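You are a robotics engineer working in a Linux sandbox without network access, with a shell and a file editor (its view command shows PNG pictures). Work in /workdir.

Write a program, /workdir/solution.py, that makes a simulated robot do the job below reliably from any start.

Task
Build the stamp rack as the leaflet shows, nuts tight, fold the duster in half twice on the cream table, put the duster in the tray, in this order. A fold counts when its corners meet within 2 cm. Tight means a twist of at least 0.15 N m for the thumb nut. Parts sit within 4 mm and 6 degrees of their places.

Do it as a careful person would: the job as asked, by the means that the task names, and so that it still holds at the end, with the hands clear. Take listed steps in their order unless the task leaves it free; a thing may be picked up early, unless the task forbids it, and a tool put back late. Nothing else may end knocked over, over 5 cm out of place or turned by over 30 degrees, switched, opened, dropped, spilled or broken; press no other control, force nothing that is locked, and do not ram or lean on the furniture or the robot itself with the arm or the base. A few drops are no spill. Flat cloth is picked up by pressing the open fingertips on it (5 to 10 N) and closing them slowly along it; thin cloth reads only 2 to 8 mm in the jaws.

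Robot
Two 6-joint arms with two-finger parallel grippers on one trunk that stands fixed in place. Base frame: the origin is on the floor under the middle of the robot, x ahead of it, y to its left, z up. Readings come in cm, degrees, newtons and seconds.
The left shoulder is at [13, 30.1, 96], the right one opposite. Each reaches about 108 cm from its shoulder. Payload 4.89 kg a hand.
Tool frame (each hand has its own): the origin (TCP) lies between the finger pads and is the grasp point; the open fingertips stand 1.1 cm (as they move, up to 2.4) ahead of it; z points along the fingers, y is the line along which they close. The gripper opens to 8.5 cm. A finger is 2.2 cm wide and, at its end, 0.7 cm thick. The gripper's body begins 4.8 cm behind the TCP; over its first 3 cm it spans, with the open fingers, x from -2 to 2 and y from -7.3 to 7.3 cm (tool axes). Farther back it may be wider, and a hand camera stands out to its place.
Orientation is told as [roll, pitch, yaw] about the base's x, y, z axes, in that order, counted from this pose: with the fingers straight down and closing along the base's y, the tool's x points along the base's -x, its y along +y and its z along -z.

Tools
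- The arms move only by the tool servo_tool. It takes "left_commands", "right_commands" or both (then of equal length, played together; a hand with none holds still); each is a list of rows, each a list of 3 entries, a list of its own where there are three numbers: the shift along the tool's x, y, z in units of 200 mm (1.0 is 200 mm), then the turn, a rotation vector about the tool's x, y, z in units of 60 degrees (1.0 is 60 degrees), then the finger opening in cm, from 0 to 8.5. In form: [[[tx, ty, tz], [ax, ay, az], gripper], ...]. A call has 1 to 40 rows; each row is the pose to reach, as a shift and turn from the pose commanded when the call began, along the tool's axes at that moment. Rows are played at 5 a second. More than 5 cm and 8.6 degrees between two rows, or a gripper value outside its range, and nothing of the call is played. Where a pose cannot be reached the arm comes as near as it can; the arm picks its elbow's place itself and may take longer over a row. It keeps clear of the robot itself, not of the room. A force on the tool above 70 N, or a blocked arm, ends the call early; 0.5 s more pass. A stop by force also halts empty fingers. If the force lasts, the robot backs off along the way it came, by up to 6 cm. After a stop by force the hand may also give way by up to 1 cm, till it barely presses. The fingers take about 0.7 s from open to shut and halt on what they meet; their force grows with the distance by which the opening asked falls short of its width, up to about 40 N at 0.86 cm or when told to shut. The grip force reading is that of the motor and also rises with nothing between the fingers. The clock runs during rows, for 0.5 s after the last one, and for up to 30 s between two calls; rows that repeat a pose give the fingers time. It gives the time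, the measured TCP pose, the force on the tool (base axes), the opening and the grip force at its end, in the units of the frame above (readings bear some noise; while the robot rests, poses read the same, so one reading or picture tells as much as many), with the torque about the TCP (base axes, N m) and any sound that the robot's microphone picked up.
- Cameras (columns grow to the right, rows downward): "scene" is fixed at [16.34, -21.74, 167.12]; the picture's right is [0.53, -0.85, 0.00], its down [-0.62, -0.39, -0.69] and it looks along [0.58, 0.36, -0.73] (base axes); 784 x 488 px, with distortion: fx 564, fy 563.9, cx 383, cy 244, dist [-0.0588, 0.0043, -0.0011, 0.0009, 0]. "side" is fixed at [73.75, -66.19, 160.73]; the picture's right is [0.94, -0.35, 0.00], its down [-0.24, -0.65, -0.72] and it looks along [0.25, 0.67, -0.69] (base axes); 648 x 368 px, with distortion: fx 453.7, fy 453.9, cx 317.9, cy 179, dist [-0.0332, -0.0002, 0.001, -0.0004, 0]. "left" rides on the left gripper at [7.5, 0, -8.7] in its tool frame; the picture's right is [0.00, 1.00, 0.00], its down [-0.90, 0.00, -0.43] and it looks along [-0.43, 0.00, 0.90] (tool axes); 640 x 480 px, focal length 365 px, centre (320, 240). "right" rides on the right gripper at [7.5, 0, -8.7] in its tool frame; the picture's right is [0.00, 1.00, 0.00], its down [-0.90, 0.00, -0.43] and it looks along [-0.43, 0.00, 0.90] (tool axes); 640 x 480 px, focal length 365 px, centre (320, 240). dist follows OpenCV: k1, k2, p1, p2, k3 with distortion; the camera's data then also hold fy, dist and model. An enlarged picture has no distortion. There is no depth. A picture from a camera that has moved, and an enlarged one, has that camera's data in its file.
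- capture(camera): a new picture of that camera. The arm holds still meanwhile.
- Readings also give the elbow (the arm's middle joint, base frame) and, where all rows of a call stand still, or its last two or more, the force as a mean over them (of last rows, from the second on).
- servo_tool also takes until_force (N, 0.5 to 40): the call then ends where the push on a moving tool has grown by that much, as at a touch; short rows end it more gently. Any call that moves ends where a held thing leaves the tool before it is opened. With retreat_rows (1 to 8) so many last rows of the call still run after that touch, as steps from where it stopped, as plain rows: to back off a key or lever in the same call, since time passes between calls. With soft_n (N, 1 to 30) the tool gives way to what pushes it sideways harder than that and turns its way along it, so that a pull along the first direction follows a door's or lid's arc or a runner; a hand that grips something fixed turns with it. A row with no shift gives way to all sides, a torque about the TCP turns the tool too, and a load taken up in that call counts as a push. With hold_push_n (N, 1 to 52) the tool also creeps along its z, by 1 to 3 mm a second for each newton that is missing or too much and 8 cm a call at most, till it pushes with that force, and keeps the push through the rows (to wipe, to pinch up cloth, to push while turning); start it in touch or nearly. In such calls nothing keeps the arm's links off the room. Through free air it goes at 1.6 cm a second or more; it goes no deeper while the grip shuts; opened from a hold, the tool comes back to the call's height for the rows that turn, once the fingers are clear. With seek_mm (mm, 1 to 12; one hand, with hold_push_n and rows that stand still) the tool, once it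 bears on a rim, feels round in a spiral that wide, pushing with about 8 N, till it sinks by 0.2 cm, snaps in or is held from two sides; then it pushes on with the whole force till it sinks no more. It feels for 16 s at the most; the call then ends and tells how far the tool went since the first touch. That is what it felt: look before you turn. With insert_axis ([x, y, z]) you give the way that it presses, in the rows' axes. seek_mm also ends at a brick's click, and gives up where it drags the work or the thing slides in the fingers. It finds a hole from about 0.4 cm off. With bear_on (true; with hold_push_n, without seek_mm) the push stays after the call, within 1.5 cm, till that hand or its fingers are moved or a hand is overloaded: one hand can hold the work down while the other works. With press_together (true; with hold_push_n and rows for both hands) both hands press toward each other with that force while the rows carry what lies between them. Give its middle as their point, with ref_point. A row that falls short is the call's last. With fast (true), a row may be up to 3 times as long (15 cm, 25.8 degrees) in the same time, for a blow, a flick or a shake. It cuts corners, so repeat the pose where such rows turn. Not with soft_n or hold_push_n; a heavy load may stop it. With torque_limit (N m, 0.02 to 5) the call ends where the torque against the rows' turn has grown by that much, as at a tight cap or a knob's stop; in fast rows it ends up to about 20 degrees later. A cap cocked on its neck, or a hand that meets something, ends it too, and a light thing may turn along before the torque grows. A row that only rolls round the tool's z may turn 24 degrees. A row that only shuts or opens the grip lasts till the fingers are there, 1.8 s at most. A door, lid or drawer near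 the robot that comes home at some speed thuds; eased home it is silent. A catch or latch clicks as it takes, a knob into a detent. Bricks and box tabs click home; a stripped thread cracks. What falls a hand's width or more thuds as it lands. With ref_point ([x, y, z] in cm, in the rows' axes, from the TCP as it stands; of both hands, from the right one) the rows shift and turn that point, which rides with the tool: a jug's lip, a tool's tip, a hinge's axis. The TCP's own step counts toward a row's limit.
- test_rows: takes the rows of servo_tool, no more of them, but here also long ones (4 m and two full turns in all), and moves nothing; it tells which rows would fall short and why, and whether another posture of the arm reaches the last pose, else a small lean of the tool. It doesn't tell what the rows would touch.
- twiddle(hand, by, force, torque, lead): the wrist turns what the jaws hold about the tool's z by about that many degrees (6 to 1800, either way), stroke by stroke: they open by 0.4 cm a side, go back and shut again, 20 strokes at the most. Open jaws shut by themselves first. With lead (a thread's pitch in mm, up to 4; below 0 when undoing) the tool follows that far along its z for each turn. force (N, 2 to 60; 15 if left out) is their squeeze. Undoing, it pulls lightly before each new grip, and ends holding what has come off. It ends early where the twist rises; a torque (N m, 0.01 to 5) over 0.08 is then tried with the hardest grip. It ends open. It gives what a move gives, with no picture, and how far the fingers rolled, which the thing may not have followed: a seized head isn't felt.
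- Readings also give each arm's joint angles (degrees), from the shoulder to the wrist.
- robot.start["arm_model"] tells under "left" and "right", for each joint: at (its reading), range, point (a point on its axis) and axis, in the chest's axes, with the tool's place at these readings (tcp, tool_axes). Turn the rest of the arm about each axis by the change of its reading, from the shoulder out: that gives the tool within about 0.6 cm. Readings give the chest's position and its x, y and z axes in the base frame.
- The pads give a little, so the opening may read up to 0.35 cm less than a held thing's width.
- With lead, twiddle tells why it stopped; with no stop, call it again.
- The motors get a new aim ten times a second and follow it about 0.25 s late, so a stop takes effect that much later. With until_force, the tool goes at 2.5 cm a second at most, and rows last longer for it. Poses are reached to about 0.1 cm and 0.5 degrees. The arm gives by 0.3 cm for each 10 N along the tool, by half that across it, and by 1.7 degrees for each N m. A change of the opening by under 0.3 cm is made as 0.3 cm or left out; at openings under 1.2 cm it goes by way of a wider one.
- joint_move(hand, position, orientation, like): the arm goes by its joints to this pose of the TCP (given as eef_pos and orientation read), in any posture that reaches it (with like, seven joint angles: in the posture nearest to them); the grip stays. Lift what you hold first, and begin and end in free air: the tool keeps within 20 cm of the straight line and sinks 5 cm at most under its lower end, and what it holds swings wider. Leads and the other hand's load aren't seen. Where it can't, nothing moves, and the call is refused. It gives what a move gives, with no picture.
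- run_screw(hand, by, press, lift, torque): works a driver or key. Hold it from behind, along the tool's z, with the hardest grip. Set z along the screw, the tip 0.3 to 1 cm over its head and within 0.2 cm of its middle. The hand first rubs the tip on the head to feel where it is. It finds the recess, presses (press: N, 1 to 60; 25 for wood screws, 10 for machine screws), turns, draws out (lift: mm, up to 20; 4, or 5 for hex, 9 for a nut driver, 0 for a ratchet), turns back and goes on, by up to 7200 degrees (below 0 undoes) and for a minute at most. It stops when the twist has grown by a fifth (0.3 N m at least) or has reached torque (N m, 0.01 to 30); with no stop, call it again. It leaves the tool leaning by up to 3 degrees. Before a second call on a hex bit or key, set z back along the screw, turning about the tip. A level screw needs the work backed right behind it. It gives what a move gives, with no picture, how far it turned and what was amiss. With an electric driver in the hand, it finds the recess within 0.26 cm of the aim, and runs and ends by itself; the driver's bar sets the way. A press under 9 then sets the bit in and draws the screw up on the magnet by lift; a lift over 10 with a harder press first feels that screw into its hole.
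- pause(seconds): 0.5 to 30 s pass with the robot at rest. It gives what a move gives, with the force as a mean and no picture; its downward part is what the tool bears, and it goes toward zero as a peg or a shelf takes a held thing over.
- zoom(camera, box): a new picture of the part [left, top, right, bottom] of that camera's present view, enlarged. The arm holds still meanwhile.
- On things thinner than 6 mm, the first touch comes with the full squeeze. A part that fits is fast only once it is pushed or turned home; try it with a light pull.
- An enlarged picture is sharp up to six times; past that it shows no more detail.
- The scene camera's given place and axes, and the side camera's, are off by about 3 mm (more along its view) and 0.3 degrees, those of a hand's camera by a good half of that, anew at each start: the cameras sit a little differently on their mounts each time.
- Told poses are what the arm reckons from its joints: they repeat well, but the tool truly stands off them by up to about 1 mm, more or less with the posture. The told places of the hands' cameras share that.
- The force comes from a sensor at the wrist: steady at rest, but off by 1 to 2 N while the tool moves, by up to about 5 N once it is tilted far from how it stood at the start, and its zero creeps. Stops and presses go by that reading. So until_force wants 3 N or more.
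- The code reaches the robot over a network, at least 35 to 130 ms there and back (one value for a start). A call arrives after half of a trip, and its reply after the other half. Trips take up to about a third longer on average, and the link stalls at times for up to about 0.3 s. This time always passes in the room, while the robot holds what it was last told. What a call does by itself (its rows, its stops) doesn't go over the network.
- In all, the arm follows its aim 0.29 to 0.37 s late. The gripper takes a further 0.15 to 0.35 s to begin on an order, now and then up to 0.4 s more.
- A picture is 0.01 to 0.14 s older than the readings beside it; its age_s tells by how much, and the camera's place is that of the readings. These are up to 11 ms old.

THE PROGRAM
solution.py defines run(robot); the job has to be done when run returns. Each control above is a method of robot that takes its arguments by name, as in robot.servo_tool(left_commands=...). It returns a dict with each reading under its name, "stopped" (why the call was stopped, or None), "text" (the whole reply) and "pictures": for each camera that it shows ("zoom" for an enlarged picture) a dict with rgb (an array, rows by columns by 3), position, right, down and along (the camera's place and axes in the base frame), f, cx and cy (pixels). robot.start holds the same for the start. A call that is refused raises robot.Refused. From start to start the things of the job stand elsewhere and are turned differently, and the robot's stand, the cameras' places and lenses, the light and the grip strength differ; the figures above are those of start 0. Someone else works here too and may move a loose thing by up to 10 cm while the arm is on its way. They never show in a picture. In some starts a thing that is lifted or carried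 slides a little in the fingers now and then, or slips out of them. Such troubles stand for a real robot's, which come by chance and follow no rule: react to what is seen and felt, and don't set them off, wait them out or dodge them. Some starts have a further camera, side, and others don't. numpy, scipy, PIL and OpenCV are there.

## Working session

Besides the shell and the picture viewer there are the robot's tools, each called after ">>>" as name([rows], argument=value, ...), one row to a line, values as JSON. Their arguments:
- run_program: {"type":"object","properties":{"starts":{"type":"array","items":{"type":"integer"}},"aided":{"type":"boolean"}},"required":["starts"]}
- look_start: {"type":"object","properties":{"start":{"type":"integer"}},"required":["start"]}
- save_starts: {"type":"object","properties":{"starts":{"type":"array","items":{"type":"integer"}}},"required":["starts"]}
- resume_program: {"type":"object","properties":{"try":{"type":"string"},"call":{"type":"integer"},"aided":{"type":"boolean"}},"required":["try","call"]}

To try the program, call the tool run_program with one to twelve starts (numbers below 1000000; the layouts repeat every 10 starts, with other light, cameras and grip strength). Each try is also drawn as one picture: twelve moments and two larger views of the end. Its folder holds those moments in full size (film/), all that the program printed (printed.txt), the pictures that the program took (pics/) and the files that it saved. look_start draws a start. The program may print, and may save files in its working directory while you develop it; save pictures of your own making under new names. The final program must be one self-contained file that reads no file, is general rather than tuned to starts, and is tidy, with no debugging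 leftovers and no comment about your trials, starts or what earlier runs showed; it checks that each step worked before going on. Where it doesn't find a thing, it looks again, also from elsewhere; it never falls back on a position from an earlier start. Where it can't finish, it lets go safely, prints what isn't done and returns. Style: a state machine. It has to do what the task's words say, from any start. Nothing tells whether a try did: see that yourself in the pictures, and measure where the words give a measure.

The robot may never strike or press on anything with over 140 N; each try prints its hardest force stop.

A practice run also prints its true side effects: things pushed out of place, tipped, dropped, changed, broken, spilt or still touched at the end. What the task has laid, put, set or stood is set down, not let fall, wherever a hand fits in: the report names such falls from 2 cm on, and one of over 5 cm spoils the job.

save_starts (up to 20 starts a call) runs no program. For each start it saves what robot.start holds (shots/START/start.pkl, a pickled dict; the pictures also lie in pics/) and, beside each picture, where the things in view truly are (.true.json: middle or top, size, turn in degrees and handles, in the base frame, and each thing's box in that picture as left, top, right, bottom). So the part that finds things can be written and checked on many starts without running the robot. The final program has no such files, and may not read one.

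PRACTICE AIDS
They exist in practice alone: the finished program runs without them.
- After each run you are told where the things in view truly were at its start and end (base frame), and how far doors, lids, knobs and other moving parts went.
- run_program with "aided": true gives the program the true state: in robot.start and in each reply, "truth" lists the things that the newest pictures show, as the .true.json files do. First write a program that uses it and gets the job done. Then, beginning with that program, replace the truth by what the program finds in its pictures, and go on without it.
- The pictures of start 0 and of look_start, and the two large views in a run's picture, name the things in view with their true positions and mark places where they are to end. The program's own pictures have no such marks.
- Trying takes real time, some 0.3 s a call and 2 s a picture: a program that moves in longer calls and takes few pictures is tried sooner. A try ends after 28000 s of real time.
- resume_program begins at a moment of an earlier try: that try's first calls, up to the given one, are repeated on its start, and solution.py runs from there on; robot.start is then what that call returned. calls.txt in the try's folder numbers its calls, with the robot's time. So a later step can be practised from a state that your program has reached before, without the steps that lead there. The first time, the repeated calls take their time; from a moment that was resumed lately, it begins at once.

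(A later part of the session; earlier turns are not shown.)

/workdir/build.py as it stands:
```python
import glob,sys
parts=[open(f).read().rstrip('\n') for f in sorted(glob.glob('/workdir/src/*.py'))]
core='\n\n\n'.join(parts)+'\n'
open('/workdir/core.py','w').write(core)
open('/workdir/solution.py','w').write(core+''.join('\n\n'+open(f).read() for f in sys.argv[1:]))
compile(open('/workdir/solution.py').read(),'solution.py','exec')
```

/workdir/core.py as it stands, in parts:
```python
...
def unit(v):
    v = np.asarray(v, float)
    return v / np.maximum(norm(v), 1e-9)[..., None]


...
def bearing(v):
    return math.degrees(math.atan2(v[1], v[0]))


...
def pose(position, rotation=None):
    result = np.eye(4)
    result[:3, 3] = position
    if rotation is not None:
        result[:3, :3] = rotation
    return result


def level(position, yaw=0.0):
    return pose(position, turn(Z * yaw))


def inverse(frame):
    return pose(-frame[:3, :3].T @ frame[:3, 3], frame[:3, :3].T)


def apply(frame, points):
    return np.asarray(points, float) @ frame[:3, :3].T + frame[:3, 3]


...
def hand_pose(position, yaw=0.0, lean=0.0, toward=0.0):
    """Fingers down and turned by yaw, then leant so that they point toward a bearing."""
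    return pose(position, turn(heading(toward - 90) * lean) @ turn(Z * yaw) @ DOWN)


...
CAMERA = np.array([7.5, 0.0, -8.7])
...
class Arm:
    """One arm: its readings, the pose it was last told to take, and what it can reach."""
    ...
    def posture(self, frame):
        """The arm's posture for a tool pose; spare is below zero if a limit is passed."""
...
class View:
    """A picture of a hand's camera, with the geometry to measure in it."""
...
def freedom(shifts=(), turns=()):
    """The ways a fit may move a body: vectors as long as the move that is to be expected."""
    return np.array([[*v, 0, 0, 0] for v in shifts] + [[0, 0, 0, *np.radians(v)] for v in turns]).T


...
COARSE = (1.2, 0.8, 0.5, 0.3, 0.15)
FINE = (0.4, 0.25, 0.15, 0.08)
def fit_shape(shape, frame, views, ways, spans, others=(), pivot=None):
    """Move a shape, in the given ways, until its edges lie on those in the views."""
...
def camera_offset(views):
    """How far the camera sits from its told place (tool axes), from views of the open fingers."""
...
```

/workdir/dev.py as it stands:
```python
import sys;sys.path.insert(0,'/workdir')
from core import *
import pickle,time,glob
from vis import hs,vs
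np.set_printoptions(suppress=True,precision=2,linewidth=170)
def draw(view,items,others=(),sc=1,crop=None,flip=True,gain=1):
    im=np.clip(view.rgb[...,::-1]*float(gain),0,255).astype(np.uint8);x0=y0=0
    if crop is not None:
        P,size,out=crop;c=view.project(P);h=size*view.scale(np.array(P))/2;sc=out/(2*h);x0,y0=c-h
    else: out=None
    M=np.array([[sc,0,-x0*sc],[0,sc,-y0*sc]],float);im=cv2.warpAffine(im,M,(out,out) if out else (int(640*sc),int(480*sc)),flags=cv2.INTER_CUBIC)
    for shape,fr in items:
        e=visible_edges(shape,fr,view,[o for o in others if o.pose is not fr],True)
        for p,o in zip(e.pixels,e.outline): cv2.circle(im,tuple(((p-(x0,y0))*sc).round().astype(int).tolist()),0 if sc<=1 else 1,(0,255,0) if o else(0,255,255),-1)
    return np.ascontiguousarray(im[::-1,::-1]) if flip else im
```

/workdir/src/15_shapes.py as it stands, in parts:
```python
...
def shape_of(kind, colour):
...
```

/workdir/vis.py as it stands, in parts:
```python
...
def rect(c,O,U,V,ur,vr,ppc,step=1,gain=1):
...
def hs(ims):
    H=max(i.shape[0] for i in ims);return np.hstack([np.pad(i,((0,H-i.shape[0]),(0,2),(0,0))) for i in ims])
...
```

```bash
cd /workdir && cat src/20_arm.py src/30_vision.py tmp/t1.py
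```

```text
# ---------------------------------------------------------------- the arms

CAMERA = np.array([7.5, 0.0, -8.7])
Posture = namedtuple("Posture", "pan roll spare joints")


def fingertip(opening):
    """How far the fingertips stand ahead of the TCP."""
    return math.sqrt(5.715 ** 2 - (opening / 2 - 0.6) ** 2) - 3.285


@lru_cache(maxsize=256)
def hand_boxes(opening):
    """The hand as boxes (low and high corner, tool frame); the first four are the fingers."""
    tip, gap, outer = fingertip(opening), opening / 2, 6.3 + 0.12 * opening
    paired = [(1.1, gap, gap + 0.7, tip - 3.8, tip),
              (0.8, gap + 0.7, gap + 1.35, tip - 3.8, tip - 0.65),
              (1.9, max(gap - 0.3, 0), gap + 3.0, tip - 5.4, tip - 3.8),
              (2.0, min(gap, 2.5), (gap + 3.6 + outer) / 2, tip - 6.9, tip - 5.4),
              (2.0, min(gap, 2.5), outer, -9.6, tip - 6.9)]
    boxes = []
    for half, near, far, back, front in paired:
        boxes += [((-half, near, back), (half, far, front)), ((-half, -far, back), (half, -near, front))]
    boxes += [((-1.6, -4.3, -9.6), (1.6, 4.3, -4.8)), ((-3.6, -3.8, -20), (3.6, 3.8, -9.6)),
              ((-5.4, -1.6, -12.5), (-3, 1.6, -8)), ((3, -1.5, -13), (10, 1.5, -7.9))]
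    return np.array(boxes)


class Arm:
    """One arm: its readings, the pose it was last told to take, and what it can reach."""

    def __init__(self, side, start):
        self.side = side
        model = start["arm_model"][side]
        point, axis = np.array(model["point"]), np.array(model["axis"])
        across = axis[1]
        self.shoulder = point[0] + start["chest position"]
        self.upper = norm(cross(point[3] - point[1], across))
        self.fore = norm(cross(point[4] - point[3], across))
        self.offset = (point[5] - point[0]) @ across
        self.knuckle = abs((point[6] - point[5]) @ axis[5])
        self.length = abs((np.array(model["tcp"]) - point[5]) @ axis[6])
        self.camera_shift = np.zeros(3)
        self.white = None
        self.read(start)
        self.aim = self.pose
        self.grip = min(self.opening, WIDE)

    def read(self, reply):
        rotation = Rotation.from_euler("xyz", reply[f"{self.side}_orientation"], degrees=True)
        self.pose = pose(reply[f"{self.side}_eef_pos"], rotation.as_matrix() @ DOWN)
        self.force = np.array(reply[f"{self.side}_wrist_force"], float)
        self.torque = np.array(reply[f"{self.side}_torque"], float)
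        self.opening = float(reply[f"{self.side}_opening"])

    @property
    def position(self):
        return self.pose[:3, 3]

    def posture(self, frame):
        """The arm's posture for a tool pose; spare is below zero if a limit is passed."""
        along = frame[:3, 2]
        wrist = frame[:3, 3] - self.length * along - self.shoulder
        radius = max(math.hypot(wrist[0], wrist[1]), abs(self.offset) + 1)
        pan = bearing(wrist) - math.degrees(math.asin(self.offset / radius))
        out, across = heading(pan), heading(pan + 90)
        link = cross(along, across)
        squareness = math.sqrt(link @ link)
        link /= max(squareness, 1e-6)
        knuckle = wrist - self.knuckle * link
        end = knuckle - self.offset * across
        span = math.sqrt(end @ end)
        roll = math.degrees(math.atan2(cross(link, frame[:3, 0]) @ along, -link @ frame[:3, 0]))
        spare = min(self.upper + self.fore - 0.5 - span, span - 24,
                    (168 - abs(roll)) / 3, (squareness - 0.5) * 30)
        raised = math.acos(min(1.0, (self.upper ** 2 + span ** 2 - self.fore ** 2) / (2 * self.upper * span)))
        rise = math.atan2(end[2], end @ out) + raised
        elbow = self.upper * (math.cos(rise) * out + math.sin(rise) * Z)
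        joints = np.array([wrist + 8 * along, wrist - 2 * along, wrist, knuckle - 2 * link, knuckle, end, elbow])
        return Posture(pan, roll, spare, joints + self.shoulder)

    def reaches(self, frame, spare=0.0):
        return self.posture(frame).spare >= spare

    def outward(self, point):
        return bearing(np.asarray(point)[:2] - self.shoulder[:2])

    def drawn_in(self, frame):
        """The pose, moved toward the shoulder as far as the arm's length demands."""
        inward = -heading(self.outward(frame[:3, 3]))
        for distance in np.arange(0, 25, 0.25):
            if self.reaches(shifted(frame, inward * distance)):
                return shifted(frame, inward * distance)
        return frame

    def between(self, start, goal):
        """The way between two poses as a function of its share, and the angle turned on it.

        The hand turns the way round that keeps the last joint inside its range.
        """
        (lean0, yaw0), (lean1, yaw1) = lean_and_yaw(start), lean_and_yaw(goal)
        first, last = self.posture(start), self.posture(goal)
        expected = last.roll + last.pan - first.roll - first.pan
        spin = expected + wrap(yaw1 - yaw0 - expected)

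        def way(share):
            rotation = turn(lean0 + share * (lean1 - lean0)) @ turn(Z * (yaw0 + share * spin)) @ DOWN
            return pose(start[:3, 3] + share * (goal[:3, 3] - start[:3, 3]), rotation)

        probes = [way(share)[:3, :3] for share in np.linspace(0, 1, 5)]
        return way, 4 * max(norm(turn_vector(a.T @ b)) for a, b in zip(probes, probes[1:]))

    def line(self, goals, step=4.0, start=None):
        """Poses through the goals, near enough to each other to be rows."""
        poses, start = [], self.aim if start is None else start
        for goal in goals:
            way, angle = self.between(start, goal)
            count = max(1, math.ceil(norm(goal[:3, 3] - start[:3, 3]) / step), math.ceil(angle / 7.8))
            poses += [way((k + 1) / count) for k in range(count)]
            start = goal
        return poses

    def row(self, frame, grip):
        change = inverse(self.aim) @ frame
        return [(change[:3, 3] / 20).tolist(), (turn_vector(change[:3, :3]) / 60).tolist(), float(grip)]


class Rig:
    """The robot's controls, in terms of poses in the base frame."""

    def __init__(self, robot):
        self.robot = robot
        self.left, self.right = Arm("left", robot.start), Arm("right", robot.start)
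        self.reply = robot.start

    def servo(self, commands, **options):
        rows = {f"{arm.side}_commands": rows for arm, rows in commands.items()}
        try:
            self.reply = self.robot.servo_tool(**rows, **options)
        except self.robot.Refused as refusal:
            raise Setback(f"a move was refused: {refusal}") from refusal
        self.left.read(self.reply)
        self.right.read(self.reply)
        return self.reply["stopped"]

    def play(self, tracks, **options):
        """Play equally long lists of (pose, opening). Returns why the call stopped early, or None."""
        tracks = {arm: list(track) for arm, track in tracks.items()}
        while any(tracks.values()):
            count = 40
            for arm, track in tracks.items():
                turned = [np.trace(arm.aim[:3, :3].T @ frame[:3, :3]) < -0.9 for frame, _ in track[:count]]
                count = max(1, turned.index(True)) if any(turned) else len(turned)
            commands = {arm: [arm.row(*entry) for entry in track[:count]] for arm, track in tracks.items()}
            stopped = self.servo(commands, **options)
            if not stopped and "out of reach" in self.reply["text"]:
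                stopped = "out of reach"
            for arm, track in tracks.items():
                arm.aim, arm.grip = track[count - 1]
                del track[:count]
                astray = norm(arm.position - arm.aim[:3, 3]) > 0.8 + 0.07 * norm(arm.force)
                if astray and not stopped and "hold_push_n" not in options:
                    stopped = "fell short"
            for arm in tracks:
                if stopped or "hold_push_n" in options:
                    arm.aim = arm.pose
                elif norm(arm.force) < 5:
                    arm.aim = arm.between(arm.aim, arm.pose)[0](0.35)
            if stopped:
                return stopped
        return None

    def glide(self, arm, goals, step=4.0, grip=None, rest=0, **options):
        """Move one hand through the goals. Returns why it stopped early, or None."""
        poses = arm.line(goals, step)
        grip = arm.grip if grip is None else grip
        return self.play({arm: [(frame, grip) for frame in poses + poses[-1:] * rest]}, **options)

    def move(self, arm, goals, **options):
        """Move one hand through free air; anything that stops it is a setback."""
        stopped = self.glide(arm, goals, **options)
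        if stopped:
            raise Setback(f"the {arm.side} hand stopped on its way ({stopped})")

    def set_grip(self, arm, opening):
        self.play({arm: [(arm.aim, opening)]})

    def settle(self, arm, goal, point=(0.0, 0.0, 0.0), tolerance=0.04, tries=5):
        """Nudge the hand until a point that rides with it is over its place in the goal pose."""
        for _ in range(tries):
            error = apply(goal, point) - apply(arm.pose, point)
            if norm(error[:2]) <= tolerance and abs(error[2]) <= 0.15:
                return
            self.move(arm, [shifted(arm.aim, 0.8 * error)])

    def roll(self, arm, angle, grip, sink=0.0, step=23.0, lead_in=0, end_grip=None, **options):
        """Turn the hand about its own axis, sinking as it goes."""
        count = max(1, math.ceil(abs(angle) / step))
        shares = [0.0] * lead_in + [(k + 1) / count for k in range(count)]
        rows = [[[0.0, 0.0, share * sink / 20], [0.0, 0.0, share * angle / 60], grip] for share in shares]
        if end_grip is not None:
            rows.append(rows[-1][:2] + [end_grip])
        stopped = self.servo({arm: rows}, **options)
        arm.grip = rows[-1][2]
        arm.aim = arm.pose if stopped or "hold_push_n" in options else arm.aim @ level(Z * sink, angle)
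        return stopped

    def look(self, arm, box=None):
        """A picture from the hand's camera, enlarged if a box is given."""
        try:
            if box is None:
                picture = self.robot.capture(camera=arm.side)["pictures"][arm.side]
            else:
                picture = self.robot.zoom(camera=arm.side, box=[int(v) for v in box])["pictures"]["zoom"]
        except self.robot.Refused as refusal:
            raise Setback(f"a picture was refused: {refusal}") from refusal
        return View(picture, arm.pose, arm.opening, arm.camera_shift, arm.white)

    def look_at(self, arm, points, margin=1.0):
        """An enlarged picture that just holds the points."""
        local = apply(inverse(arm.pose), points) - CAMERA - arm.camera_shift
        depth = np.maximum(local @ (-0.43, 0.0, 0.903), 1.0)
        pixels = np.c_[local[:, 1], local @ (-0.903, 0.0, -0.43)] * 365 / depth[:, None] + (320, 240)
        border = margin * 365 / depth.min()
        low, high = np.maximum(pixels.min(0) - border, 0), np.minimum(pixels.max(0) + border, (640, 480))
        size = np.array([4, 3]) * math.ceil(np.clip(max((high - low) / (4, 3)), 32, 160))
        if size[0] > 560:
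            return self.look(arm)
        corner = np.clip(np.round((low + high - size) / 2), 0, (640, 480) - size)
        return self.look(arm, [*corner, *(corner + size)])
# ---------------------------------------------------------------- pictures

# Hue, saturation and brightness relative to the table's white, each as
# (zero below, full from, full to, zero above).
ANY = (-999, -998, 998, 999)
COLOURS = {
    "table": (ANY, (-2, -1, 0.10, 0.16), (0.55, 0.68, 8, 9)),
    "walnut": ((-28, -10, 24, 30), (0.06, 0.12, 0.62, 0.8), (0.04, 0.1, 0.7, 0.85)),
    "oak": ((19, 24, 35, 39), (0.17, 0.25, 0.6, 0.72), (0.18, 0.3, 0.95, 1.15)),
    "beech": ((19, 24, 36, 40), (0.15, 0.23, 0.58, 0.7), (0.25, 0.42, 8, 9)),
    "brass": ((34, 39, 60, 68), (0.3, 0.48, 8, 9), (0.12, 0.22, 8, 9)),
    "black": (ANY, (-2, -1, 0.26, 0.42), (-2, -1, 0.36, 0.52)),
    "purple": ((244, 254, 280, 295), (0.1, 0.25, 8, 9), (0.15, 0.3, 8, 9)),
    "blue": ((205, 215, 238, 248), (0.28, 0.42, 8, 9), (0.15, 0.26, 8, 9)),
    "green": ((120, 135, 165, 180), (0.25, 0.38, 8, 9), (0.1, 0.18, 8, 9)),
    "red": ((-25, -14, 7, 12), (0.3, 0.42, 8, 9), (0.18, 0.3, 8, 9)),
}


def table_white(rgb, guess=None):
    """The table's colour in a picture; the guess where too little of it shows."""
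    pixels = rgb[::4, ::4].reshape(-1, 3).astype(float) + 1
    relative = pixels if guess is None else pixels / guess
    plain = 1 - relative.min(1) / relative.max(1) < (0.3 if guess is None else 0.09)
    pixels = pixels[plain & (pixels.mean(1) > 105)]
    if len(pixels) < 1500:
        return np.full(3, 180.0) if guess is None else guess
    return np.median(pixels[pixels.sum(1) >= np.percentile(pixels.sum(1), 60)], axis=0)


def pick_pixels(image, pixels):
    """The image's values at sub-pixel places of any array shape; zero outside."""
    flat = np.clip(pixels, -9, 9999).astype(np.float32).reshape(-1, 2)
    padded = np.pad(flat, ((0, -len(flat) % 512 + 512), (0, 0))).reshape(-1, 512, 2)
    values = cv2.remap(image, padded, None, cv2.INTER_LINEAR).reshape(-1, *image.shape[2:])
    return values[:len(flat)].reshape(pixels.shape[:-1] + image.shape[2:])


class View:
    """A picture of a hand's camera, with the geometry to measure in it."""

    def __init__(self, picture, tool, opening, camera_shift, white):
        self.rgb = np.ascontiguousarray(picture["rgb"])
        self.tool, self.opening = tool, opening
        self.eye = np.asarray(picture["position"], float) + tool[:3, :3] @ camera_shift
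        self.axes = np.array([picture["right"], picture["down"], picture["along"]], float)
        self.focal = float(picture["f"])
        self.centre = np.array([picture["cx"], picture["cy"]]) - 0.5
        self.white = table_white(self.rgb, white)
        self.maps = {}

    @cached_property
    def image(self):
        return cv2.GaussianBlur((self.rgb / self.white).astype(np.float32), (0, 0), 0.8)

    @cached_property
    def clear(self):
        """One where the picture shows the room, zero where the hand is in the way."""
        mask = np.ones(self.rgb.shape[:2], np.uint8)
        for k, (low, high) in enumerate(hand_boxes(round(self.opening, 2))[:11]):
            margin = 0.06 if k < 4 else 0.1
            corners = self.project(apply(self.tool, box_corners(low - margin, high + margin)))
            cv2.fillConvexPoly(mask, cv2.convexHull(corners.round().astype(np.int32)), 0)
        return cv2.erode(mask, np.ones((5, 5), np.uint8), borderValue=0)

    def project(self, points):
        local = (np.asarray(points, float) - self.eye) @ self.axes.T
        return local[..., :2] * self.focal / np.maximum(local[..., 2:], 0.5) + self.centre

    def scale(self, points):
        """Pixels to the cm at the points."""
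        return self.focal / np.maximum((points - self.eye) @ self.axes[2], 0.5)

    def onto(self, pixels, z):
        """Where the rays through the pixels meet a level plane."""
        rays = (np.asarray(pixels, float) - self.centre) / self.focal @ self.axes[:2] + self.axes[2]
        return self.eye + rays * (z - self.eye[2]) / np.minimum(rays[..., 2:], -0.02)

    def shows(self, points):
        return pick_pixels(self.clear, self.project(points)) > 0

    def likeness(self, colour):
        """For each pixel, from 0 to 1, how well it has the named colour."""
        if colour not in self.maps:
            hsv = cv2.cvtColor(self.image, cv2.COLOR_RGB2HSV)
            hsv[..., 0] = (hsv[..., 0] + 50) % 360 - 50
            result = np.ones(hsv.shape[:2], np.float32)
            for channel, (a, b, c, d) in zip(cv2.split(hsv), COLOURS[colour]):
                result *= np.clip(np.minimum((channel - a) / (b - a), (d - channel) / (d - c)), 0, 1)
            self.maps[colour] = result
        return self.maps[colour]

    def colour_at(self, colour, points):
        return pick_pixels(self.likeness(colour), self.project(points))


def hidden_by(parts, points, eye, grow=-0.12):
    """Which points are behind any of the parts, seen from the eye."""
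    hidden = np.zeros(len(points), bool)
    if len(points):
        middle = points.mean(0)
        spread = norm(points - middle).max()
        for part in parts:
            if segment_distance(part.middle, middle, eye) < part.shape.radius + spread + max(grow, 0):
                back = inverse(part.pose)
                hidden |= part.shape.hides(apply(back, points), apply(back, eye), grow)
    return hidden


Edges = namedtuple("Edges", "points pixels normals outline colours")
Fit = namedtuple("Fit", "pose score seen")


def visible_edges(shape, frame, view, others, creases):
    """The edge samples of a shape that the view should show, with their outward picture normals."""
    eye = apply(inverse(frame), view.eye)
    sight = eye - shape.points
    first, second = (shape.first * sight).sum(1) > 0, (shape.second * sight).sum(1) > 0
    outline = first != second
    index = np.flatnonzero(outline | (first & second & shape.sharp & creases))
    index = index[view.shows(apply(frame, shape.points[index]))]
    outward = unit(shape.first + shape.second)
    index = index[~shape.hides(shape.points[index] + 0.02 * outward[index], eye, -0.02)]
    index = index[~hidden_by(others, apply(frame, shape.points[index]), view.eye)]
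    points = apply(frame, shape.points[index])
    pixels = view.project(points)
    along = unit(view.project(points + 0.01 * shape.tangents[index] @ frame[:3, :3].T) - pixels)
    normals = along[:, ::-1] * (1, -1)
    away = view.project(points + 0.01 * outward[index] @ frame[:3, :3].T) - pixels
    normals *= np.where((normals * away).sum(1) < 0, -1, 1)[:, None]
    return Edges(points, pixels, normals, outline[index], shape.colours[index])


def match_edges(view, edges, span):
    """Search across each expected edge for the real one: its offset in pixels and its quality."""
    reach = np.maximum(span * view.scale(edges.points), 2.5)
    steps = np.linspace(-1, 1, 21)
    width = np.maximum(reach / 8, 1.0)[:, None, None]
    normals = edges.normals[:, None]
    line = edges.pixels[:, None] + normals * (reach[:, None] * steps)[..., None]
    sideways = normals[..., ::-1] * (1, -1) * width
    inner, outer = (np.sqrt(0.02 + sum(pick_pixels(view.image, line + side * width * normals + k * sideways)
                                       for k in (-1, 0, 1)) / 3) for side in (-1, 1))
    change = outer - inner
    contrast = norm(change + 1.5 * (change - change.mean(-1, keepdims=True)))
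    contrast *= pick_pixels(view.clear, line) > 0
    fitting = np.full(contrast.shape, 0.7)
    for colour in set(edges.colours[edges.outline]):
        rows = edges.outline & (edges.colours == colour)
        inside, outside = (pick_pixels(view.likeness(colour), (line + side * width * normals)[rows])
                           for side in (-2, 2))
        fitting[rows] = 0.15 + inside * (0.85 - 0.3 * outside)
    peak = np.zeros(contrast.shape, bool)
    peak[:, 1:-1] = (contrast[:, 1:-1] >= contrast[:, :-2]) & (contrast[:, 1:-1] >= contrast[:, 2:])
    quality = peak * fitting * np.tanh(np.maximum(contrast - 0.025, 0) / 0.08)
    rows = np.arange(len(reach))
    best = np.clip((quality * np.exp(-1.2 * steps ** 2)).argmax(1), 1, len(steps) - 2)
    before, at, after = (contrast[rows, best + k] for k in (-1, 0, 1))
    fraction = np.clip(0.5 * (after - before) / np.maximum(2 * at - before - after, 1e-6), -0.5, 0.5)
    return (steps[best] + 0.1 * fraction) * reach, quality[rows, best], reach


def freedom(shifts=(), turns=()):
    """The ways a fit may move a body: vectors as long as the move that is to be expected."""
    return np.array([[*v, 0, 0, 0] for v in shifts] + [[0, 0, 0, *np.radians(v)] for v in turns]).T


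SLIDING = freedom([X, Y], [10 * Z])
FREE = freedom([X, Y, 0.5 * Z], [10 * X, 10 * Y, 10 * Z])
COARSE = (1.2, 0.8, 0.5, 0.3, 0.15)
FINE = (0.4, 0.25, 0.15, 0.08)


def fit_shape(shape, frame, views, ways, spans, others=(), pivot=None):
    """Move a shape, in the given ways, until its edges lie on those in the views."""
    moved = np.zeros(ways.shape[1])
    for span in spans:
        centre = apply(frame, shape.middle if pivot is None else pivot)
        gathered = []
        for view in views:
            edges = visible_edges(shape, frame, view, others, span < 0.35)
            if len(edges.points) > 3:
                offset, quality, reach = match_edges(view, edges, span)
                scale = view.scale(edges.points)
                slant = ((edges.pixels - view.centre) * edges.normals).sum(1) / view.focal
                push = np.c_[edges.normals, -slant] @ view.axes
                rates = np.c_[push, np.cross(edges.points - centre, push)] @ ways
                gathered.append((rates, offset / scale, quality, reach / scale))
        if not gathered:
            break
        rates, offset, quality, reach = (np.concatenate(column) for column in zip(*gathered))
        step = np.zeros_like(moved)
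        for softness in (1.0, 0.5, 0.3, 0.25):
            weight = quality / (1 + ((offset - rates @ step) / (softness * reach)) ** 2) ** 2 / reach ** 2
            step = np.linalg.solve((rates.T * weight) @ rates + np.eye(len(moved)),
                                   (rates.T * weight) @ offset - moved)
        moved += step
        twist = ways @ step
        rotation = turn(np.degrees(twist[3:]))
        frame = pose(centre + twist[:3] - rotation @ centre, rotation) @ frame
    return Fit(frame, *agreement(shape, frame, views, others))


def agreement(shape, frame, views, others=()):
    """How well, from 0 to 1, the views show the shape's outline at this pose, and at how many samples."""
    marks = []
    for view in views:
        edges = visible_edges(shape, frame, view, others, False)
        if len(edges.points) > 3:
            offset, quality, reach = match_edges(view, edges, 0.2)
            marks.append(quality * np.exp(-2 * (offset / reach) ** 2))
    marks = np.concatenate(marks) if marks else np.zeros(0)
    return marks.sum() / (len(marks) + 4), len(marks)


def finger_shape(opening):
    """The two finger pads, in axes that are the tool's z, x and y."""
    tip, corner = fingertip(opening), 0.4
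    arc = circle(corner, count=24)
    outline = np.r_[[(tip - 3.4, -1.1)], arc[[*range(18, 24), 0]] + (tip - corner, corner - 1.1),
                    arc[:7] + (tip - corner, 1.1 - corner), [(tip - 3.4, 1.1)]]
    shape, gap = Shape(), opening / 2
    for low in (gap, -gap - 0.66):
        shape.block(outline, low, low + 0.66).walls(outline, low, low + 0.66, "black", 0.06)
    shape.samples = [s for s in shape.samples
                     if s[0][0] > tip - (2.6 if s[0][1] < 0 else 0.9)]
    return shape.finish()


def camera_offset(views):
    """How far the camera sits from its told place (tool axes), from views of the open fingers."""
    tool = views[0].tool
    for view in views:
        view.clear = np.ones(view.rgb.shape[:2], np.uint8)
    frame = tool @ pose((0, 0, 0), np.c_[Z, X, Y])
    fit = fit_shape(finger_shape(views[0].opening), frame, views, freedom([X, Y, Z]),
                    (0.6, 0.4, 0.25, 0.15, 0.08, 0.04))
    return tool[:3, :3].T @ (frame[:3, 3] - fit.pose[:3, 3]), fit.score
from dev import *
log=pickle.load(open('tmp/meas.pkl','rb'))
def V(k,sh=np.zeros(3)):
    c=log[k];return View(c,pose(c['pos'],c['rot']),8.53,sh,np.array([183,181,180.]))
for ks in(['fl','fr'],['fing'],['base'],['stamp'],['nut'],['bar']): print(ks,camera_offset([V(k) for k in ks]))
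sh,_=camera_offset([V('fl'),V('fr')])
ims=[]
v=V('fr',sh);v.clear=np.ones((480,640),np.uint8);ims.append(draw(v,[(finger_shape(8.53),v.tool@pose((0,0,0),np.c_[Z,X,Y]))],sc=1.01,gain=1.5))
for k,kind,col,fr in(('base_z','base','walnut',level([94.9,41.7,74],-1)),('bar_z','bar','beech',level([67.7,55,76.6])),('bar','bar','beech',level([67.7,55,76.6])),('bar','board','oak',level([74.5,55,74])),('knob_z','knob','black',level([60.2,53.9,74])),('stamps_z','stamp','green',level([80.5,59.6,75.6])),('post_z','post','walnut',level([81.5,46,74.4])),('stamp','knob','black',level([74,55,75.6])),('nut','knob','black',level([74,55,75.6]))):
    v=V(k,sh);t=time.time();f=fit_shape(shape_of(kind,col),fr,[v],SLIDING,FINE);f2=fit_shape(shape_of(kind,col),f.pose,[v],freedom([X,Y,Z]),FINE);print(k,kind,f.pose[:3,3]-fr[:3,3],round(bearing(f.pose[:3,0]),2),round(f.score,2),f.seen,f2.pose[:3,3]-fr[:3,3],round(f2.score,2),round(time.time()-t,2))
    if k in('knob_z','stamps_z'): ims.append(draw(v,[(shape_of(kind,col),f.pose)],crop=(apply(f.pose,shape_of(kind,col).middle),3.4 if kind=='knob' else 7,480)))
cv2.imwrite('tmp/a.png',hs(ims))
for s in range(1,10):
    lg=pickle.load(open(f'runs/003_start{s}/log.pkl','rb'));out=[]
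    def W(o,sh=np.zeros(3)): return View(o['pictures']['left'],pose(o['left_eef_pos'],Rotation.from_euler('xyz',o['left_orientation'],degrees=True).as_matrix()@DOWN),o['left_opening'],sh,None)
    r=[camera_offset([W(o)])[0] for o in lg];sh=np.median(r,0)
    b=[t for t in lg[3]['truth'] if t['name']=='slotted bar'][0]['centre'];fr=level([b[0]+.2,b[1],76.6])
    f=fit_shape(shape_of('bar','beech'),fr,[W(lg[3],sh)],freedom([X,Y,Z],[10*Z]),FINE)
    kf=level([b[0]+6.5,b[1],75.6])
    print(s,sh,np.std(r,0),'bar',f.pose[:3,3]-fr[:3,3],round(bearing(f.pose[:3,0]),2),round(f.score,2),[fit_shape(shape_of('knob','black'),kf,[W(lg[k],sh)],SLIDING,FINE).pose[:2,3]-kf[:2,3] for k in(1,2,3)])
```

```bash
cd /workdir && python3 build.py && PYTHONPATH=$PYTHONPATH:/workdir python3 tmp/t1.py
```

```text
['fl', 'fr'] (array([ 0.18, -0.28,  0.11]), np.float64(0.950886583343925))
['fing'] (array([ 0.18, -0.27,  0.15]), np.float64(0.9522962223398221))
['base'] (array([ 0.15, -0.24,  0.21]), np.float64(0.90813010653676))
['stamp'] (array([ 0.18, -0.31,  0.12]), np.float64(0.8597441557741623))
['nut'] (array([ 0.16, -0.29,  0.14]), np.float64(0.9367713400182227))
['bar'] (array([ 0.16, -0.29,  0.12]), np.float64(0.8711676211519399))
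base_z base [-0.12 -0.19  0.  ] -0.69 0.52 86 [-0.03 -0.19 -0.17] 0.61 0.04
bar_z bar [-0.1  -0.07  0.  ] -0.03 0.74 134 [-0.1  -0.08 -0.12] 0.75 0.04
bar bar [-0.11 -0.07  0.  ] -0.07 0.75 134 [-0.1  -0.07 -0.12] 0.75 0.02
bar board [-0.11 -0.17  0.  ] -0.2 0.62 71 [-0.13 -0.09 -0.19] 0.82 0.03
knob_z knob [-0.08 -0.14  0.  ] -0.01 0.66 59 [-0.05 -0.14 -0.02] 0.65 0.04
stamps_z stamp [-1.   -0.17  0.  ] -0.13 0.45 152 [ 0.07 -0.1  -0.28] 0.69 0.06
post_z post [ 0.14 -0.14  0.  ] 0.16 0.37 60 [ 0.18 -0.14 -0.3 ] 0.7 0.03
stamp knob [0. 0. 0.] 0.0 0.0 0 [0. 0. 0.] 0.0 0.0
nut knob [-0.09 -0.02  0.  ] 0.31 0.51 49 [-0.06 -0.13 -0.18] 0.52 0.02Traceback (most recent call last):
  File "/workdir/tmp/t1.py", line 16, in <module>
    r=[camera_offset([W(o)])[0] for o in lg];sh=np.median(r,0)
                      ~^^^
  File "/workdir/tmp/t1.py", line 15, in W
    def W(o,sh=np.zeros(3)): return View(o['pictures']['left'],pose(o['left_eef_pos'],Rotation.from_euler('xyz',o['left_orientation'],degrees=True).as_matrix()@DOWN),o['left_opening'],sh,None)
                                                                    ~^^^^^^^^^^^^^^^^
KeyError: 'left_eef_pos'
```

View /workdir/tmp/a.png

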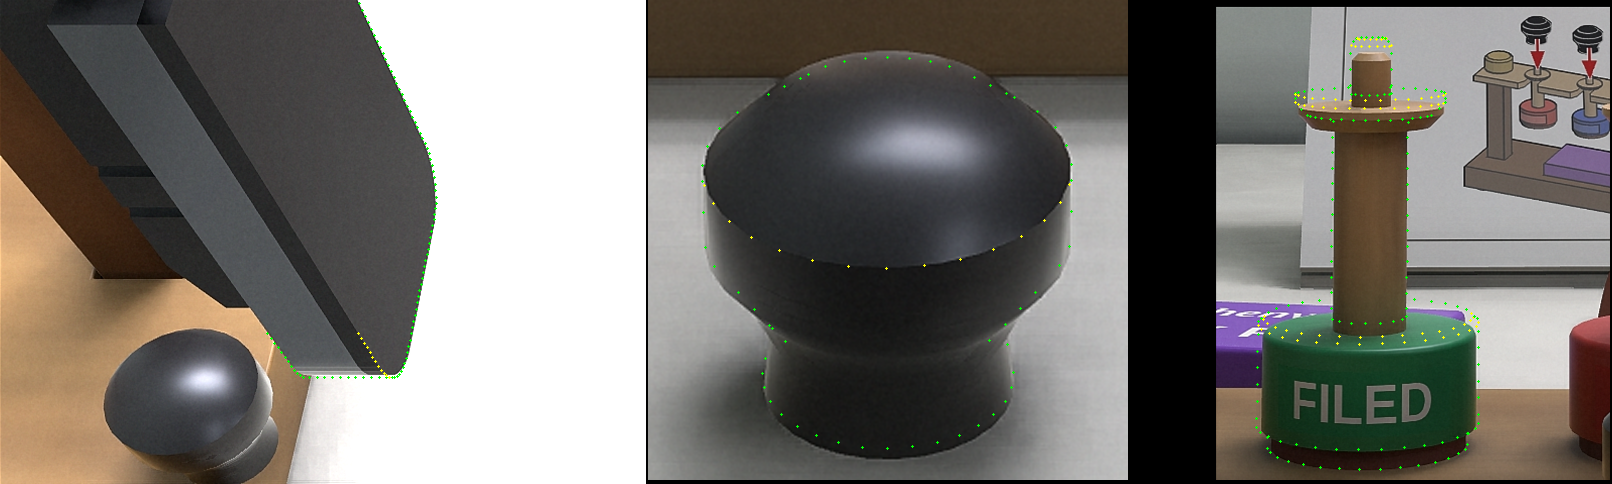

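```bash
cd /workdir && python3 -c "
import pickle
lg=pickle.load(open('runs/003_start2/log.pkl','rb'))
for o in lg: print(list(o.keys()), {k:v for k,v in o['pictures']['left'].items() if k!='rgb'}); print(o['text'][:400])
print(lg[1]['truth'])
"; cat vis.py; cat lib0.py
```

```text
['stopped', 'text', 'taken', 'truth', 'pictures'] {'position': array([ 68.56,  40.94, 110.88]), 'right': array([-0.0031,  1.    ,  0.0038]), 'down': array([ 0.4981, -0.0018,  0.8671]), 'along': array([ 0.8671,  0.0046, -0.4981]), 'f': 365.0, 'cx': 320.0, 'cy': 240.0, 'age_s': 0.115}
taken
['stopped', 'text', 'taken', 'truth', 'pictures'] {'position': array([ 74.14,  47.06, 108.72]), 'right': array([-2.2e-03,  1.0e+00,  2.0e-04]), 'down': array([0.9032, 0.0019, 0.4292]), 'along': array([ 0.4292,  0.0011, -0.9031]), 'f': 365.0, 'cx': 320.0, 'cy': 240.0, 'age_s': 0.099}
taken
['stopped', 'text', 'taken', 'truth', 'pictures'] {'position': array([ 74.12,  63.11, 108.76]), 'right': array([-0.0021,  1.    , -0.0017]), 'down': array([0.9028, 0.0027, 0.4299]), 'along': array([ 4.299e-01, -6.000e-04, -9.028e-01]), 'f': 365.0, 'cx': 320.0, 'cy': 240.0, 'age_s': 0.108}
taken
['stopped', 'text', 'taken', 'truth', 'pictures'] {'position': array([ 62.1 ,  55.04, 110.72]), 'right': array([-0.0026,  1.    ,  0.0017]), 'down': array([0.9017, 0.0016, 0.4324]), 'along': array([ 0.4324,  0.0027, -0.9017]), 'f': 365.0, 'cx': 320.0, 'cy': 240.0, 'age_s': 0.116}
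taken
[{'name': 'stamp rack base', 'centre': [94.9, 41.7, 75.1], 'size': [21.0, 7.0, 2.2], 'yaw': -91.0, 'tilt': 0, 'foot_top_z': [74.0, 76.2]}, {'name': 'small ink pad', 'centre': [89.6, 62.5, 74.8], 'size': [7.2, 4.6, 1.7], 'yaw': -101.0, 'tilt': 0, 'foot_top_z': [74.0, 75.7]}, {'name': 'rack post', 'centre': [81.5, 64.0, 80.0], 'size': [1.6, 1.6, 11.2], 'yaw': -90.0, 'tilt': 0, 'foot_top_z': [74.4, 85.6]}, {'name': 'rack post', 'centre': [81.5, 46.0, 80.0], 'size': [1.6, 1.6, 11.2], 'yaw': -90.0, 'tilt': 0, 'foot_top_z': [74.4, 85.6]}, {'name': 'slotted bar', 'centre': [67.5, 55.0, 76.9], 'size': [20.4, 4.0, 0.6], 'yaw': -90.0, 'tilt': 0, 'foot_top_z': [76.6, 77.2]}, {'name': 'round stamp', 'centre': [80.5, 55.0, 78.5], 'size': [3.2, 3.2, 5.8], 'yaw': -90.0, 'tilt': 0, 'foot_top_z': [75.6, 81.4]}, {'name': 'round stamp', 'centre': [86.8, 53.1, 75.4], 'size': [3.2, 3.2, 5.8], 'yaw': -180.0, 'tilt': 99, 'foot_top_z': [72.8, 78.0]}, {'name': 'round stamp', 'centre': [80.5, 59.6, 78.5], 'size': [3.2, 3.2, 5.8], 'yaw': -90.0, 'tilt': 0, 'foot_top_z': [75.6, 81.4]}, {'name': 'thumb nut', 'centre': [71.2, 68.7, 75.2], 'size': [2.5, 2.5, 1.4], 'yaw': 179.0, 'tilt': 90, 'foot_top_z': [73.7, 76.7]}, {'name': 'thumb nut', 'centre': [88.4, 72.0, 74.7], 'size': [2.5, 2.5, 1.4], 'yaw': -73.0, 'tilt': 0, 'foot_top_z': [74.0, 75.4]}, {'name': 'stamp knob', 'centre': [76.8, 43.4, 76.7], 'size': [2.6, 2.6, 2.2], 'yaw': 3.0, 'tilt': 0, 'foot_top_z': [75.6, 77.8]}, {'name': 'stamp knob', 'centre': [74.0, 55.0, 76.7], 'size': [2.6, 2.6, 2.2], 'yaw': 90.0, 'tilt': 0, 'foot_top_z': [75.6, 77.8]}, {'name': 'stamp knob', 'centre': [60.2, 53.9, 75.1], 'size': [2.6, 2.6, 2.2], 'yaw': 81.0, 'tilt': 0, 'foot_top_z': [74.0, 76.2]}, {'name': 'duster', 'centre': [86.0, 9.8, 76.0], 'corners': [[77.1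, 2.9, 75.5], [92.6, 1.4, 74.2], [95.1, 17.8, 75.3], [84.1, 18.4, 74.2]], 'top_z': 80.9, 'own_corners': [[78.9, 2.6, 74.1], [79.4, 14.2, 76.5], [92.1, 12.6, 74.1], [92.6, 1.4, 74.2]], 'lies_open': 0.29}, {'name': 'cream table', 'top': [98.5, 24.0, 74.0], 'size': [118.0, 78.0], 'yaw': -90.0}, {'name': 'duster tray', 'top': [77.7, -13.8, 74.4], 'size': [22.4, 22.4], 'yaw': -51.0}]
import numpy as np,cv2
def proj(c,P):
    d=np.asarray(P,float)-c['position'];z=d@c['along'];return np.stack([c['cx']+c['f']*(d@c['right'])/z,c['cy']+c['f']*(d@c['down'])/z],-1)
def rect(c,O,U,V,ur,vr,ppc,step=1,gain=1):
    u=np.arange(ur[0],ur[1],1/ppc);v=np.arange(vr[1],vr[0],-1/ppc)
    P=np.array(O,float)+u[None,:,None]*np.array(U,float)+v[:,None,None]*np.array(V,float)
    q=(proj(c,P)-0.5).astype(np.float32)
    im=cv2.remap(np.ascontiguousarray(c['rgb'][...,::-1]),q[...,0],q[...,1],cv2.INTER_CUBIC)
    im=np.clip(im*float(gain),0,255).astype(np.uint8);o=im.copy()
    for a in np.arange(np.ceil(ur[0]/step)*step,ur[1],step):
        x=int(round((a-ur[0])*ppc));cv2.line(o,(x,0),(x,9999),(0,255,0),1);cv2.putText(im,f'{a:g}',(x+1,10),0,0.33,(0,0,255));cv2.putText(o,f'{a:g}',(x+1,10),0,0.33,(0,0,255))
    for a in np.arange(np.ceil(vr[0]/step)*step,vr[1],step):
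        y=int(round((vr[1]-a)*ppc));cv2.line(o,(0,y),(9999,y),(0,255,0),1);cv2.putText(im,f'{a:g}',(1,y-1),0,0.33,(0,0,255));cv2.putText(o,f'{a:g}',(1,y-1),0,0.33,(0,0,255))
    return cv2.addWeighted(im,0.7,o,0.3,0)
def hs(ims):
    H=max(i.shape[0] for i in ims);return np.hstack([np.pad(i,((0,H-i.shape[0]),(0,2),(0,0))) for i in ims])
def vs(ims):
    W=max(i.shape[1] for i in ims);return np.vstack([np.pad(i,((0,2),(0,W-i.shape[1]),(0,0))) for i in ims])
import numpy as np, cv2, pickle
from scipy.spatial.transform import Rotation as Rot
R0=np.diag([-1.,1,-1])
def ori(roll=0,pitch=0,yaw=0): return Rot.from_euler('xyz',[roll,pitch,yaw],degrees=True).as_matrix()@R0
class Arm:
    def __init__(s,robot,hand):
        s.r=robot;s.h=hand;s.read(robot.start);s.sync();s.g=min(8.5,s.opening)
    def read(s,o):
        s.o=o;h=s.h
        s.pos=np.array(o[h+'_eef_pos'],float);s.rot=ori(*o[h+'_orientation']);s.force=np.array(o[h+'_wrist_force']);s.opening=o[h+'_opening'];s.torque=np.array(o[h+'_torque'])
    def sync(s): s.p=s.pos.copy();s.R=s.rot.copy()
    def rows(s,way,step=4.5,turn=8):
        out=[];p,R=s.p,s.R
        for p1,R1,g in way:
            p1=np.array(p1,float);rv=Rot.from_matrix(R.T@R1).as_rotvec()
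            n=max(1,int(np.ceil(max(np.linalg.norm(p1-p)/step,np.degrees(np.linalg.norm(rv))/turn))))
            for i in range(1,n+1): out.append((p+(p1-p)*i/n,R@Rot.from_rotvec(rv*i/n).as_matrix(),g))
            p,R=p1,R1
        return out
    def enc(s,rows): return [[list(map(float,s.R.T@(p-s.p)/20)),list(map(float,Rot.from_matrix(s.R.T@R).as_rotvec(degrees=True)/60)),float(g)] for p,R,g in rows]
    def play(s,rows,**kw):
        while rows:
            n=40
            for i,(p,R,g) in enumerate(rows[:40]):
                if Rot.from_matrix(s.R.T@R).magnitude()>2.9: n=i;break
            c,rows=rows[:n],rows[n:]
            o=s.r.servo_tool(**{s.h+'_commands':s.enc(c)},**kw);s.read(o)
            s.p,s.R,s.g=c[-1]
            if o['stopped']: s.sync();break
            if np.linalg.norm(s.pos-s.p)>1.5 and not kw: print('SHORT',o['text'][:300]);s.sync();break
        return o
    def go(s,p=None,R=None,g=None,step=4.5,turn=8,hold=0,**kw):
        w=(s.p if p is None else p,s.R if R is None else R,s.g if g is None else g)
        r=s.rows([w],step,turn)
        return s.play(r+[r[-1]]*hold,**kw)
    def say(s,t=''): print(t,s.h,'cmd',s.p.round(2),'pos',s.pos,s.o[s.h+'_orientation'],'F',s.force,'T',s.torque,'open',s.opening,s.o[s.h+'_grip_force'],'t',s.o['clock'],s.o['stopped'])

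def D(o):
    for t in o['truth']:
        if t['name']=='duster': print('  D',t['own_corners'],t['lies_open'],t['top_z'],{k:v for k,v in t.items() if k not in('name','own_corners','lies_open','top_z','corners','centre')});return t
```

```bash
cd /workdir && cat >> dev.py <<'E'
CAMAX=np.array([[0,1,0],[-0.903,0,-0.43],[-0.43,0,0.903]]);CAMAX=unit(CAMAX)
def tool_of(c):
    R=np.array([c['right'],c['down'],c['along']]).T@CAMAX;u,_,vt=np.linalg.svd(R);R=u@vt
    return pose(c['position']-R@CAMERA,R)
def W(c,sh=np.zeros(3),op=8.53,white=None): return View(c,tool_of(c),op,sh,white)
E
cat > tmp/t2.py <<'E'
from dev import *
R=[]
for s in range(20):
    st=pickle.load(open(f'shots/{s}/start.pkl','rb'))
    for h in('left','right'):
        a=Arm(h,st);c=st['pictures'][h]
        v=View(c,a.pose,a.opening,np.zeros(3),None)
        o,sc=camera_offset([v]);R.append([*o,sc]);
        if s<3: print(apply(inverse(a.pose),c['position']),v.axes@a.pose[:3,:3])
    print(s,np.array(R[-2]),np.array(R[-1]))
R=np.array(R);print(R.mean(0),R.std(0))
for s in range(1,10):
    lg=pickle.load(open(f'runs/003_start{s}/log.pkl','rb'));P=[o['pictures']['left'] for o in lg]
    r=[camera_offset([W(c)])[0] for c in P];sh=np.median(r,0)
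    b=[t for t in lg[3]['truth'] if t['name']=='slotted bar'][0]['centre'];fr=level([b[0]+.2,b[1],76.6])
    f=fit_shape(shape_of('bar','beech'),fr,[W(P[3],sh)],freedom([X,Y,Z],[10*Z]),COARSE+FINE)
    kf=level([b[0]+6.5,b[1],75.6])
    print(s,sh,np.std(r,0),'bar',f.pose[:3,3]-fr[:3,3],round(bearing(f.pose[:3,0]),2),round(f.score,2),fit_shape(shape_of('knob','black'),kf,[W(P[k],sh) for k in (1,2,3)],freedom([X,Y,Z]),FINE).pose[:3,3]-kf[:3,3])
E
export PYTHONPATH=$PYTHONPATH:/workdir; python3 tmp/t2.py
```

```text
[ 7.39  0.13 -8.71] [[ 0.    1.   -0.  ]
 [-0.9  -0.   -0.43]
 [-0.43  0.    0.9 ]]
[ 7.49 -0.02 -8.7 ] [[ 0.    1.   -0.  ]
 [-0.9   0.   -0.43]
 [-0.43  0.    0.9 ]]
0 [ 0.16 -0.24 -0.2   0.97] [-0.14  0.23  0.04  0.95]
[ 7.6   0.13 -8.75] [[-0.    1.    0.  ]
 [-0.9  -0.   -0.43]
 [-0.43 -0.    0.9 ]]
[ 7.47  0.02 -8.69] [[ 0.    1.    0.  ]
 [-0.9   0.   -0.43]
 [-0.43 -0.    0.9 ]]
1 [-0.09 -0.22 -0.05  0.94] [0.07 0.13 0.15 0.93]
[ 7.39  0.06 -8.74] [[ 0.    1.   -0.  ]
 [-0.9  -0.   -0.43]
 [-0.43  0.    0.9 ]]
[ 7.47  0.01 -8.71] [[-0.    1.   -0.  ]
 [-0.9  -0.   -0.43]
 [-0.43  0.    0.9 ]]
2 [ 0.15 -0.28  0.12  0.85] [ 0.02 -0.15  0.08  0.96]
3 [ 0.2  -0.07  0.05  0.93] [-0.06  0.1   0.12  0.94]
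4 [-0.11 -0.01  0.04  0.94] [0.28 0.01 0.15 0.95]
5 [0.17 0.05 0.08 0.97] [-0.    0.07 -0.06  0.92]
6 [ 0.11 -0.21 -0.11  0.91] [ 0.1  -0.1   0.16  0.94]
7 [-0.05 -0.01 -0.1   0.81] [-0.14  0.01 -0.01  0.95]
8 [ 0.08 -0.17  0.11  0.94] [ 0.14  0.02 -0.1   0.93]
9 [-0.14  0.05  0.11  0.95] [ 0.02 -0.23  0.31  0.95]
10 [ 0.09  0.15 -0.06  0.93] [-0.04  0.07  0.28  0.93]
11 [ 0.01 -0.17  0.21  0.77] [ 0.01  0.14 -0.09  0.92]
12 [-0.32 -0.22  0.29  0.96] [ 0.09  0.05 -0.16  0.95]
13 [-0.04 -0.05  0.09  0.95] [-0.27 -0.09  0.44  0.93]
14 [ 0.16 -0.2  -0.05  0.93] [ 0.32 -0.14 -0.01  0.95]
15 [-0.27 -0.07  0.14  0.95] [-0.02 -0.14  0.17  0.95]
16 [-0.04 -0.11  0.07  0.95] [-0.15  0.08 -0.06  0.94]
17 [-0.27 -0.1   0.27  0.92] [-0.07  0.01  0.06  0.95]
18 [0.07 0.1  0.11 0.96] [-0.18  0.21  0.2   0.95]
19 [0.05 0.2  0.12 0.96] [-0.07  0.19  0.17  0.96]
[-0.   -0.03  0.08  0.93] [0.15 0.14 0.14 0.04]
1 [ 0.02 -0.1  -0.14] [0. 0. 0.] bar [-0.08  0.05 -0.03] -0.21 0.72 [-0.08  0.08  0.08]
2 [ 0.04 -0.21  0.09] [0.   0.   0.01] bar [ 0.01 -0.   -0.13] -0.08 0.73 [ 0.04  0.01 -0.15]
3 [ 0.08 -0.09 -0.05] [0.02 0.   0.01] bar [0.22 0.07 0.17] -0.26 0.7 [ 0.28  0.14 -0.04]
4 [ 0.09 -0.02 -0.04] [0.01 0.   0.02] bar [-0.22  0.04 -0.04] -0.07 0.73 [-0.22  0.04 -0.08]
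5 [ 0.04  0.06 -0.02] [0. 0. 0.] bar [ 0.17  0.08 -0.  ] -0.01 0.71 [0.16 0.08 0.04]
6 [ 0.02 -0.09 -0.2 ] [0.01 0.   0.01] bar [ 0.14  0.03 -0.07] 0.08 0.72 [ 0.14  0.   -0.05]
7 [-0.12 -0.07 -0.17] [0. 0. 0.] bar [ 0.23 -0.09  0.01] -0.11 0.74 [ 0.22 -0.09  0.01]
8 [-0.08 -0.14  0.05] [0. 0. 0.] bar [ 0.05 -0.06 -0.04] -0.05 0.73 [ 0.05 -0.01 -0.04]
9 [-0.25  0.01  0.1 ] [0.01 0.   0.01] bar [ 0.12 -0.03 -0.07] 0.08 0.73 [ 0.13  0.01 -0.2 ]
```

```bash
cd /workdir && cat > tmp/t3.py <<'E'
from dev import *
from vis import rect
log=pickle.load(open('tmp/meas.pkl','rb'))
c=log['bar'];c=dict(c);c['position']=c['position']+c['rot']@np.array([.18,-.28,.03])
a=rect(c,[74.5,55,76.6],[0,-1,0],[1,0,0],(-14,14),(-12,12),24,2)
cv2.imwrite('tmp/a.png',hs([a,np.ascontiguousarray(log['bars_z']['rgb'][::-1,::-1,::-1])]))
st=pickle.load(open('shots/0/start.pkl','rb'));arm=Arm('left',st)
for s in range(10):
    import json
    T=[]
    for f in glob.glob(f'shots/{s}/pics/*.true.json'): T+=json.load(open(f))
    b=[t for t in T if t['name']=='stamp rack base'][0];p=[t for t in T if t['name']=='small ink pad'][0]
    fr=level([*b['centre'][:2],74],b['yaw']+90)
    st=pickle.load(open(f'shots/{s}/start.pkl','rb'))
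    print(s,b['centre'],b['yaw']+90,[[round(arm.posture(hand_pose(apply(fr,[0,y,z]))).spare,1) for y in(-8.8,8.8)] for z in (14,18)],p['centre'],p['yaw']+90,st['left_eef_pos'],st['right_eef_pos'])
E
export PYTHONPATH=$PYTHONPATH:/workdir; python3 tmp/t3.py
```

```text
Traceback (most recent call last):
  File "/workdir/tmp/t3.py", line 12, in <module>
    b=[t for t in T if t['name']=='stamp rack base'][0];p=[t for t in T if t['name']=='small ink pad'][0]
                       ~^^^^^^^^
TypeError: string indices must be integers, not 'str'
```

```bash
cd /workdir && cat show_truth.py | head -12; python3 -c "
import json,glob
print(str(json.load(open(glob.glob('shots/0/pics/*.true.json')[0])))[:300])"
```

```text
import json,sys,pickle
for s in map(int,sys.argv[1:]):
    st=pickle.load(open(f'shots/{s}/start.pkl','rb'))
    print('==',s,{k:st[k] for k in('left_eef_pos','right_eef_pos')}, list(st['pictures']), st['pictures']['scene']['position'],st['pictures']['scene']['rgb'].shape,st['pictures']['scene']['f'])
    seen=set()
    for c in('scene','side','left','right'):
        try: t=json.load(open(f'shots/{s}/pics/000_{c}.true.json'))
        except: continue
        for x in t['things']:
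            x.pop('box',None)
            k=json.dumps(x)
            if k in seen: continue
{'time_s': 0.0, 'things': [{'name': 'stamp rack base', 'centre': [90.7, 48.0, 75.1], 'size': [21.0, 7.0, 2.2], 'yaw': -90.0, 'tilt': 0, 'foot_top_z': [74.0, 76.2], 'box': [222, 104, 260, 152]}, {'name': 'small ink pad', 'centre': [90.5, 68.0, 74.8], 'size': [7.2, 4.6, 1.7], 'yaw': -90.0, 'tilt': 0, 
```

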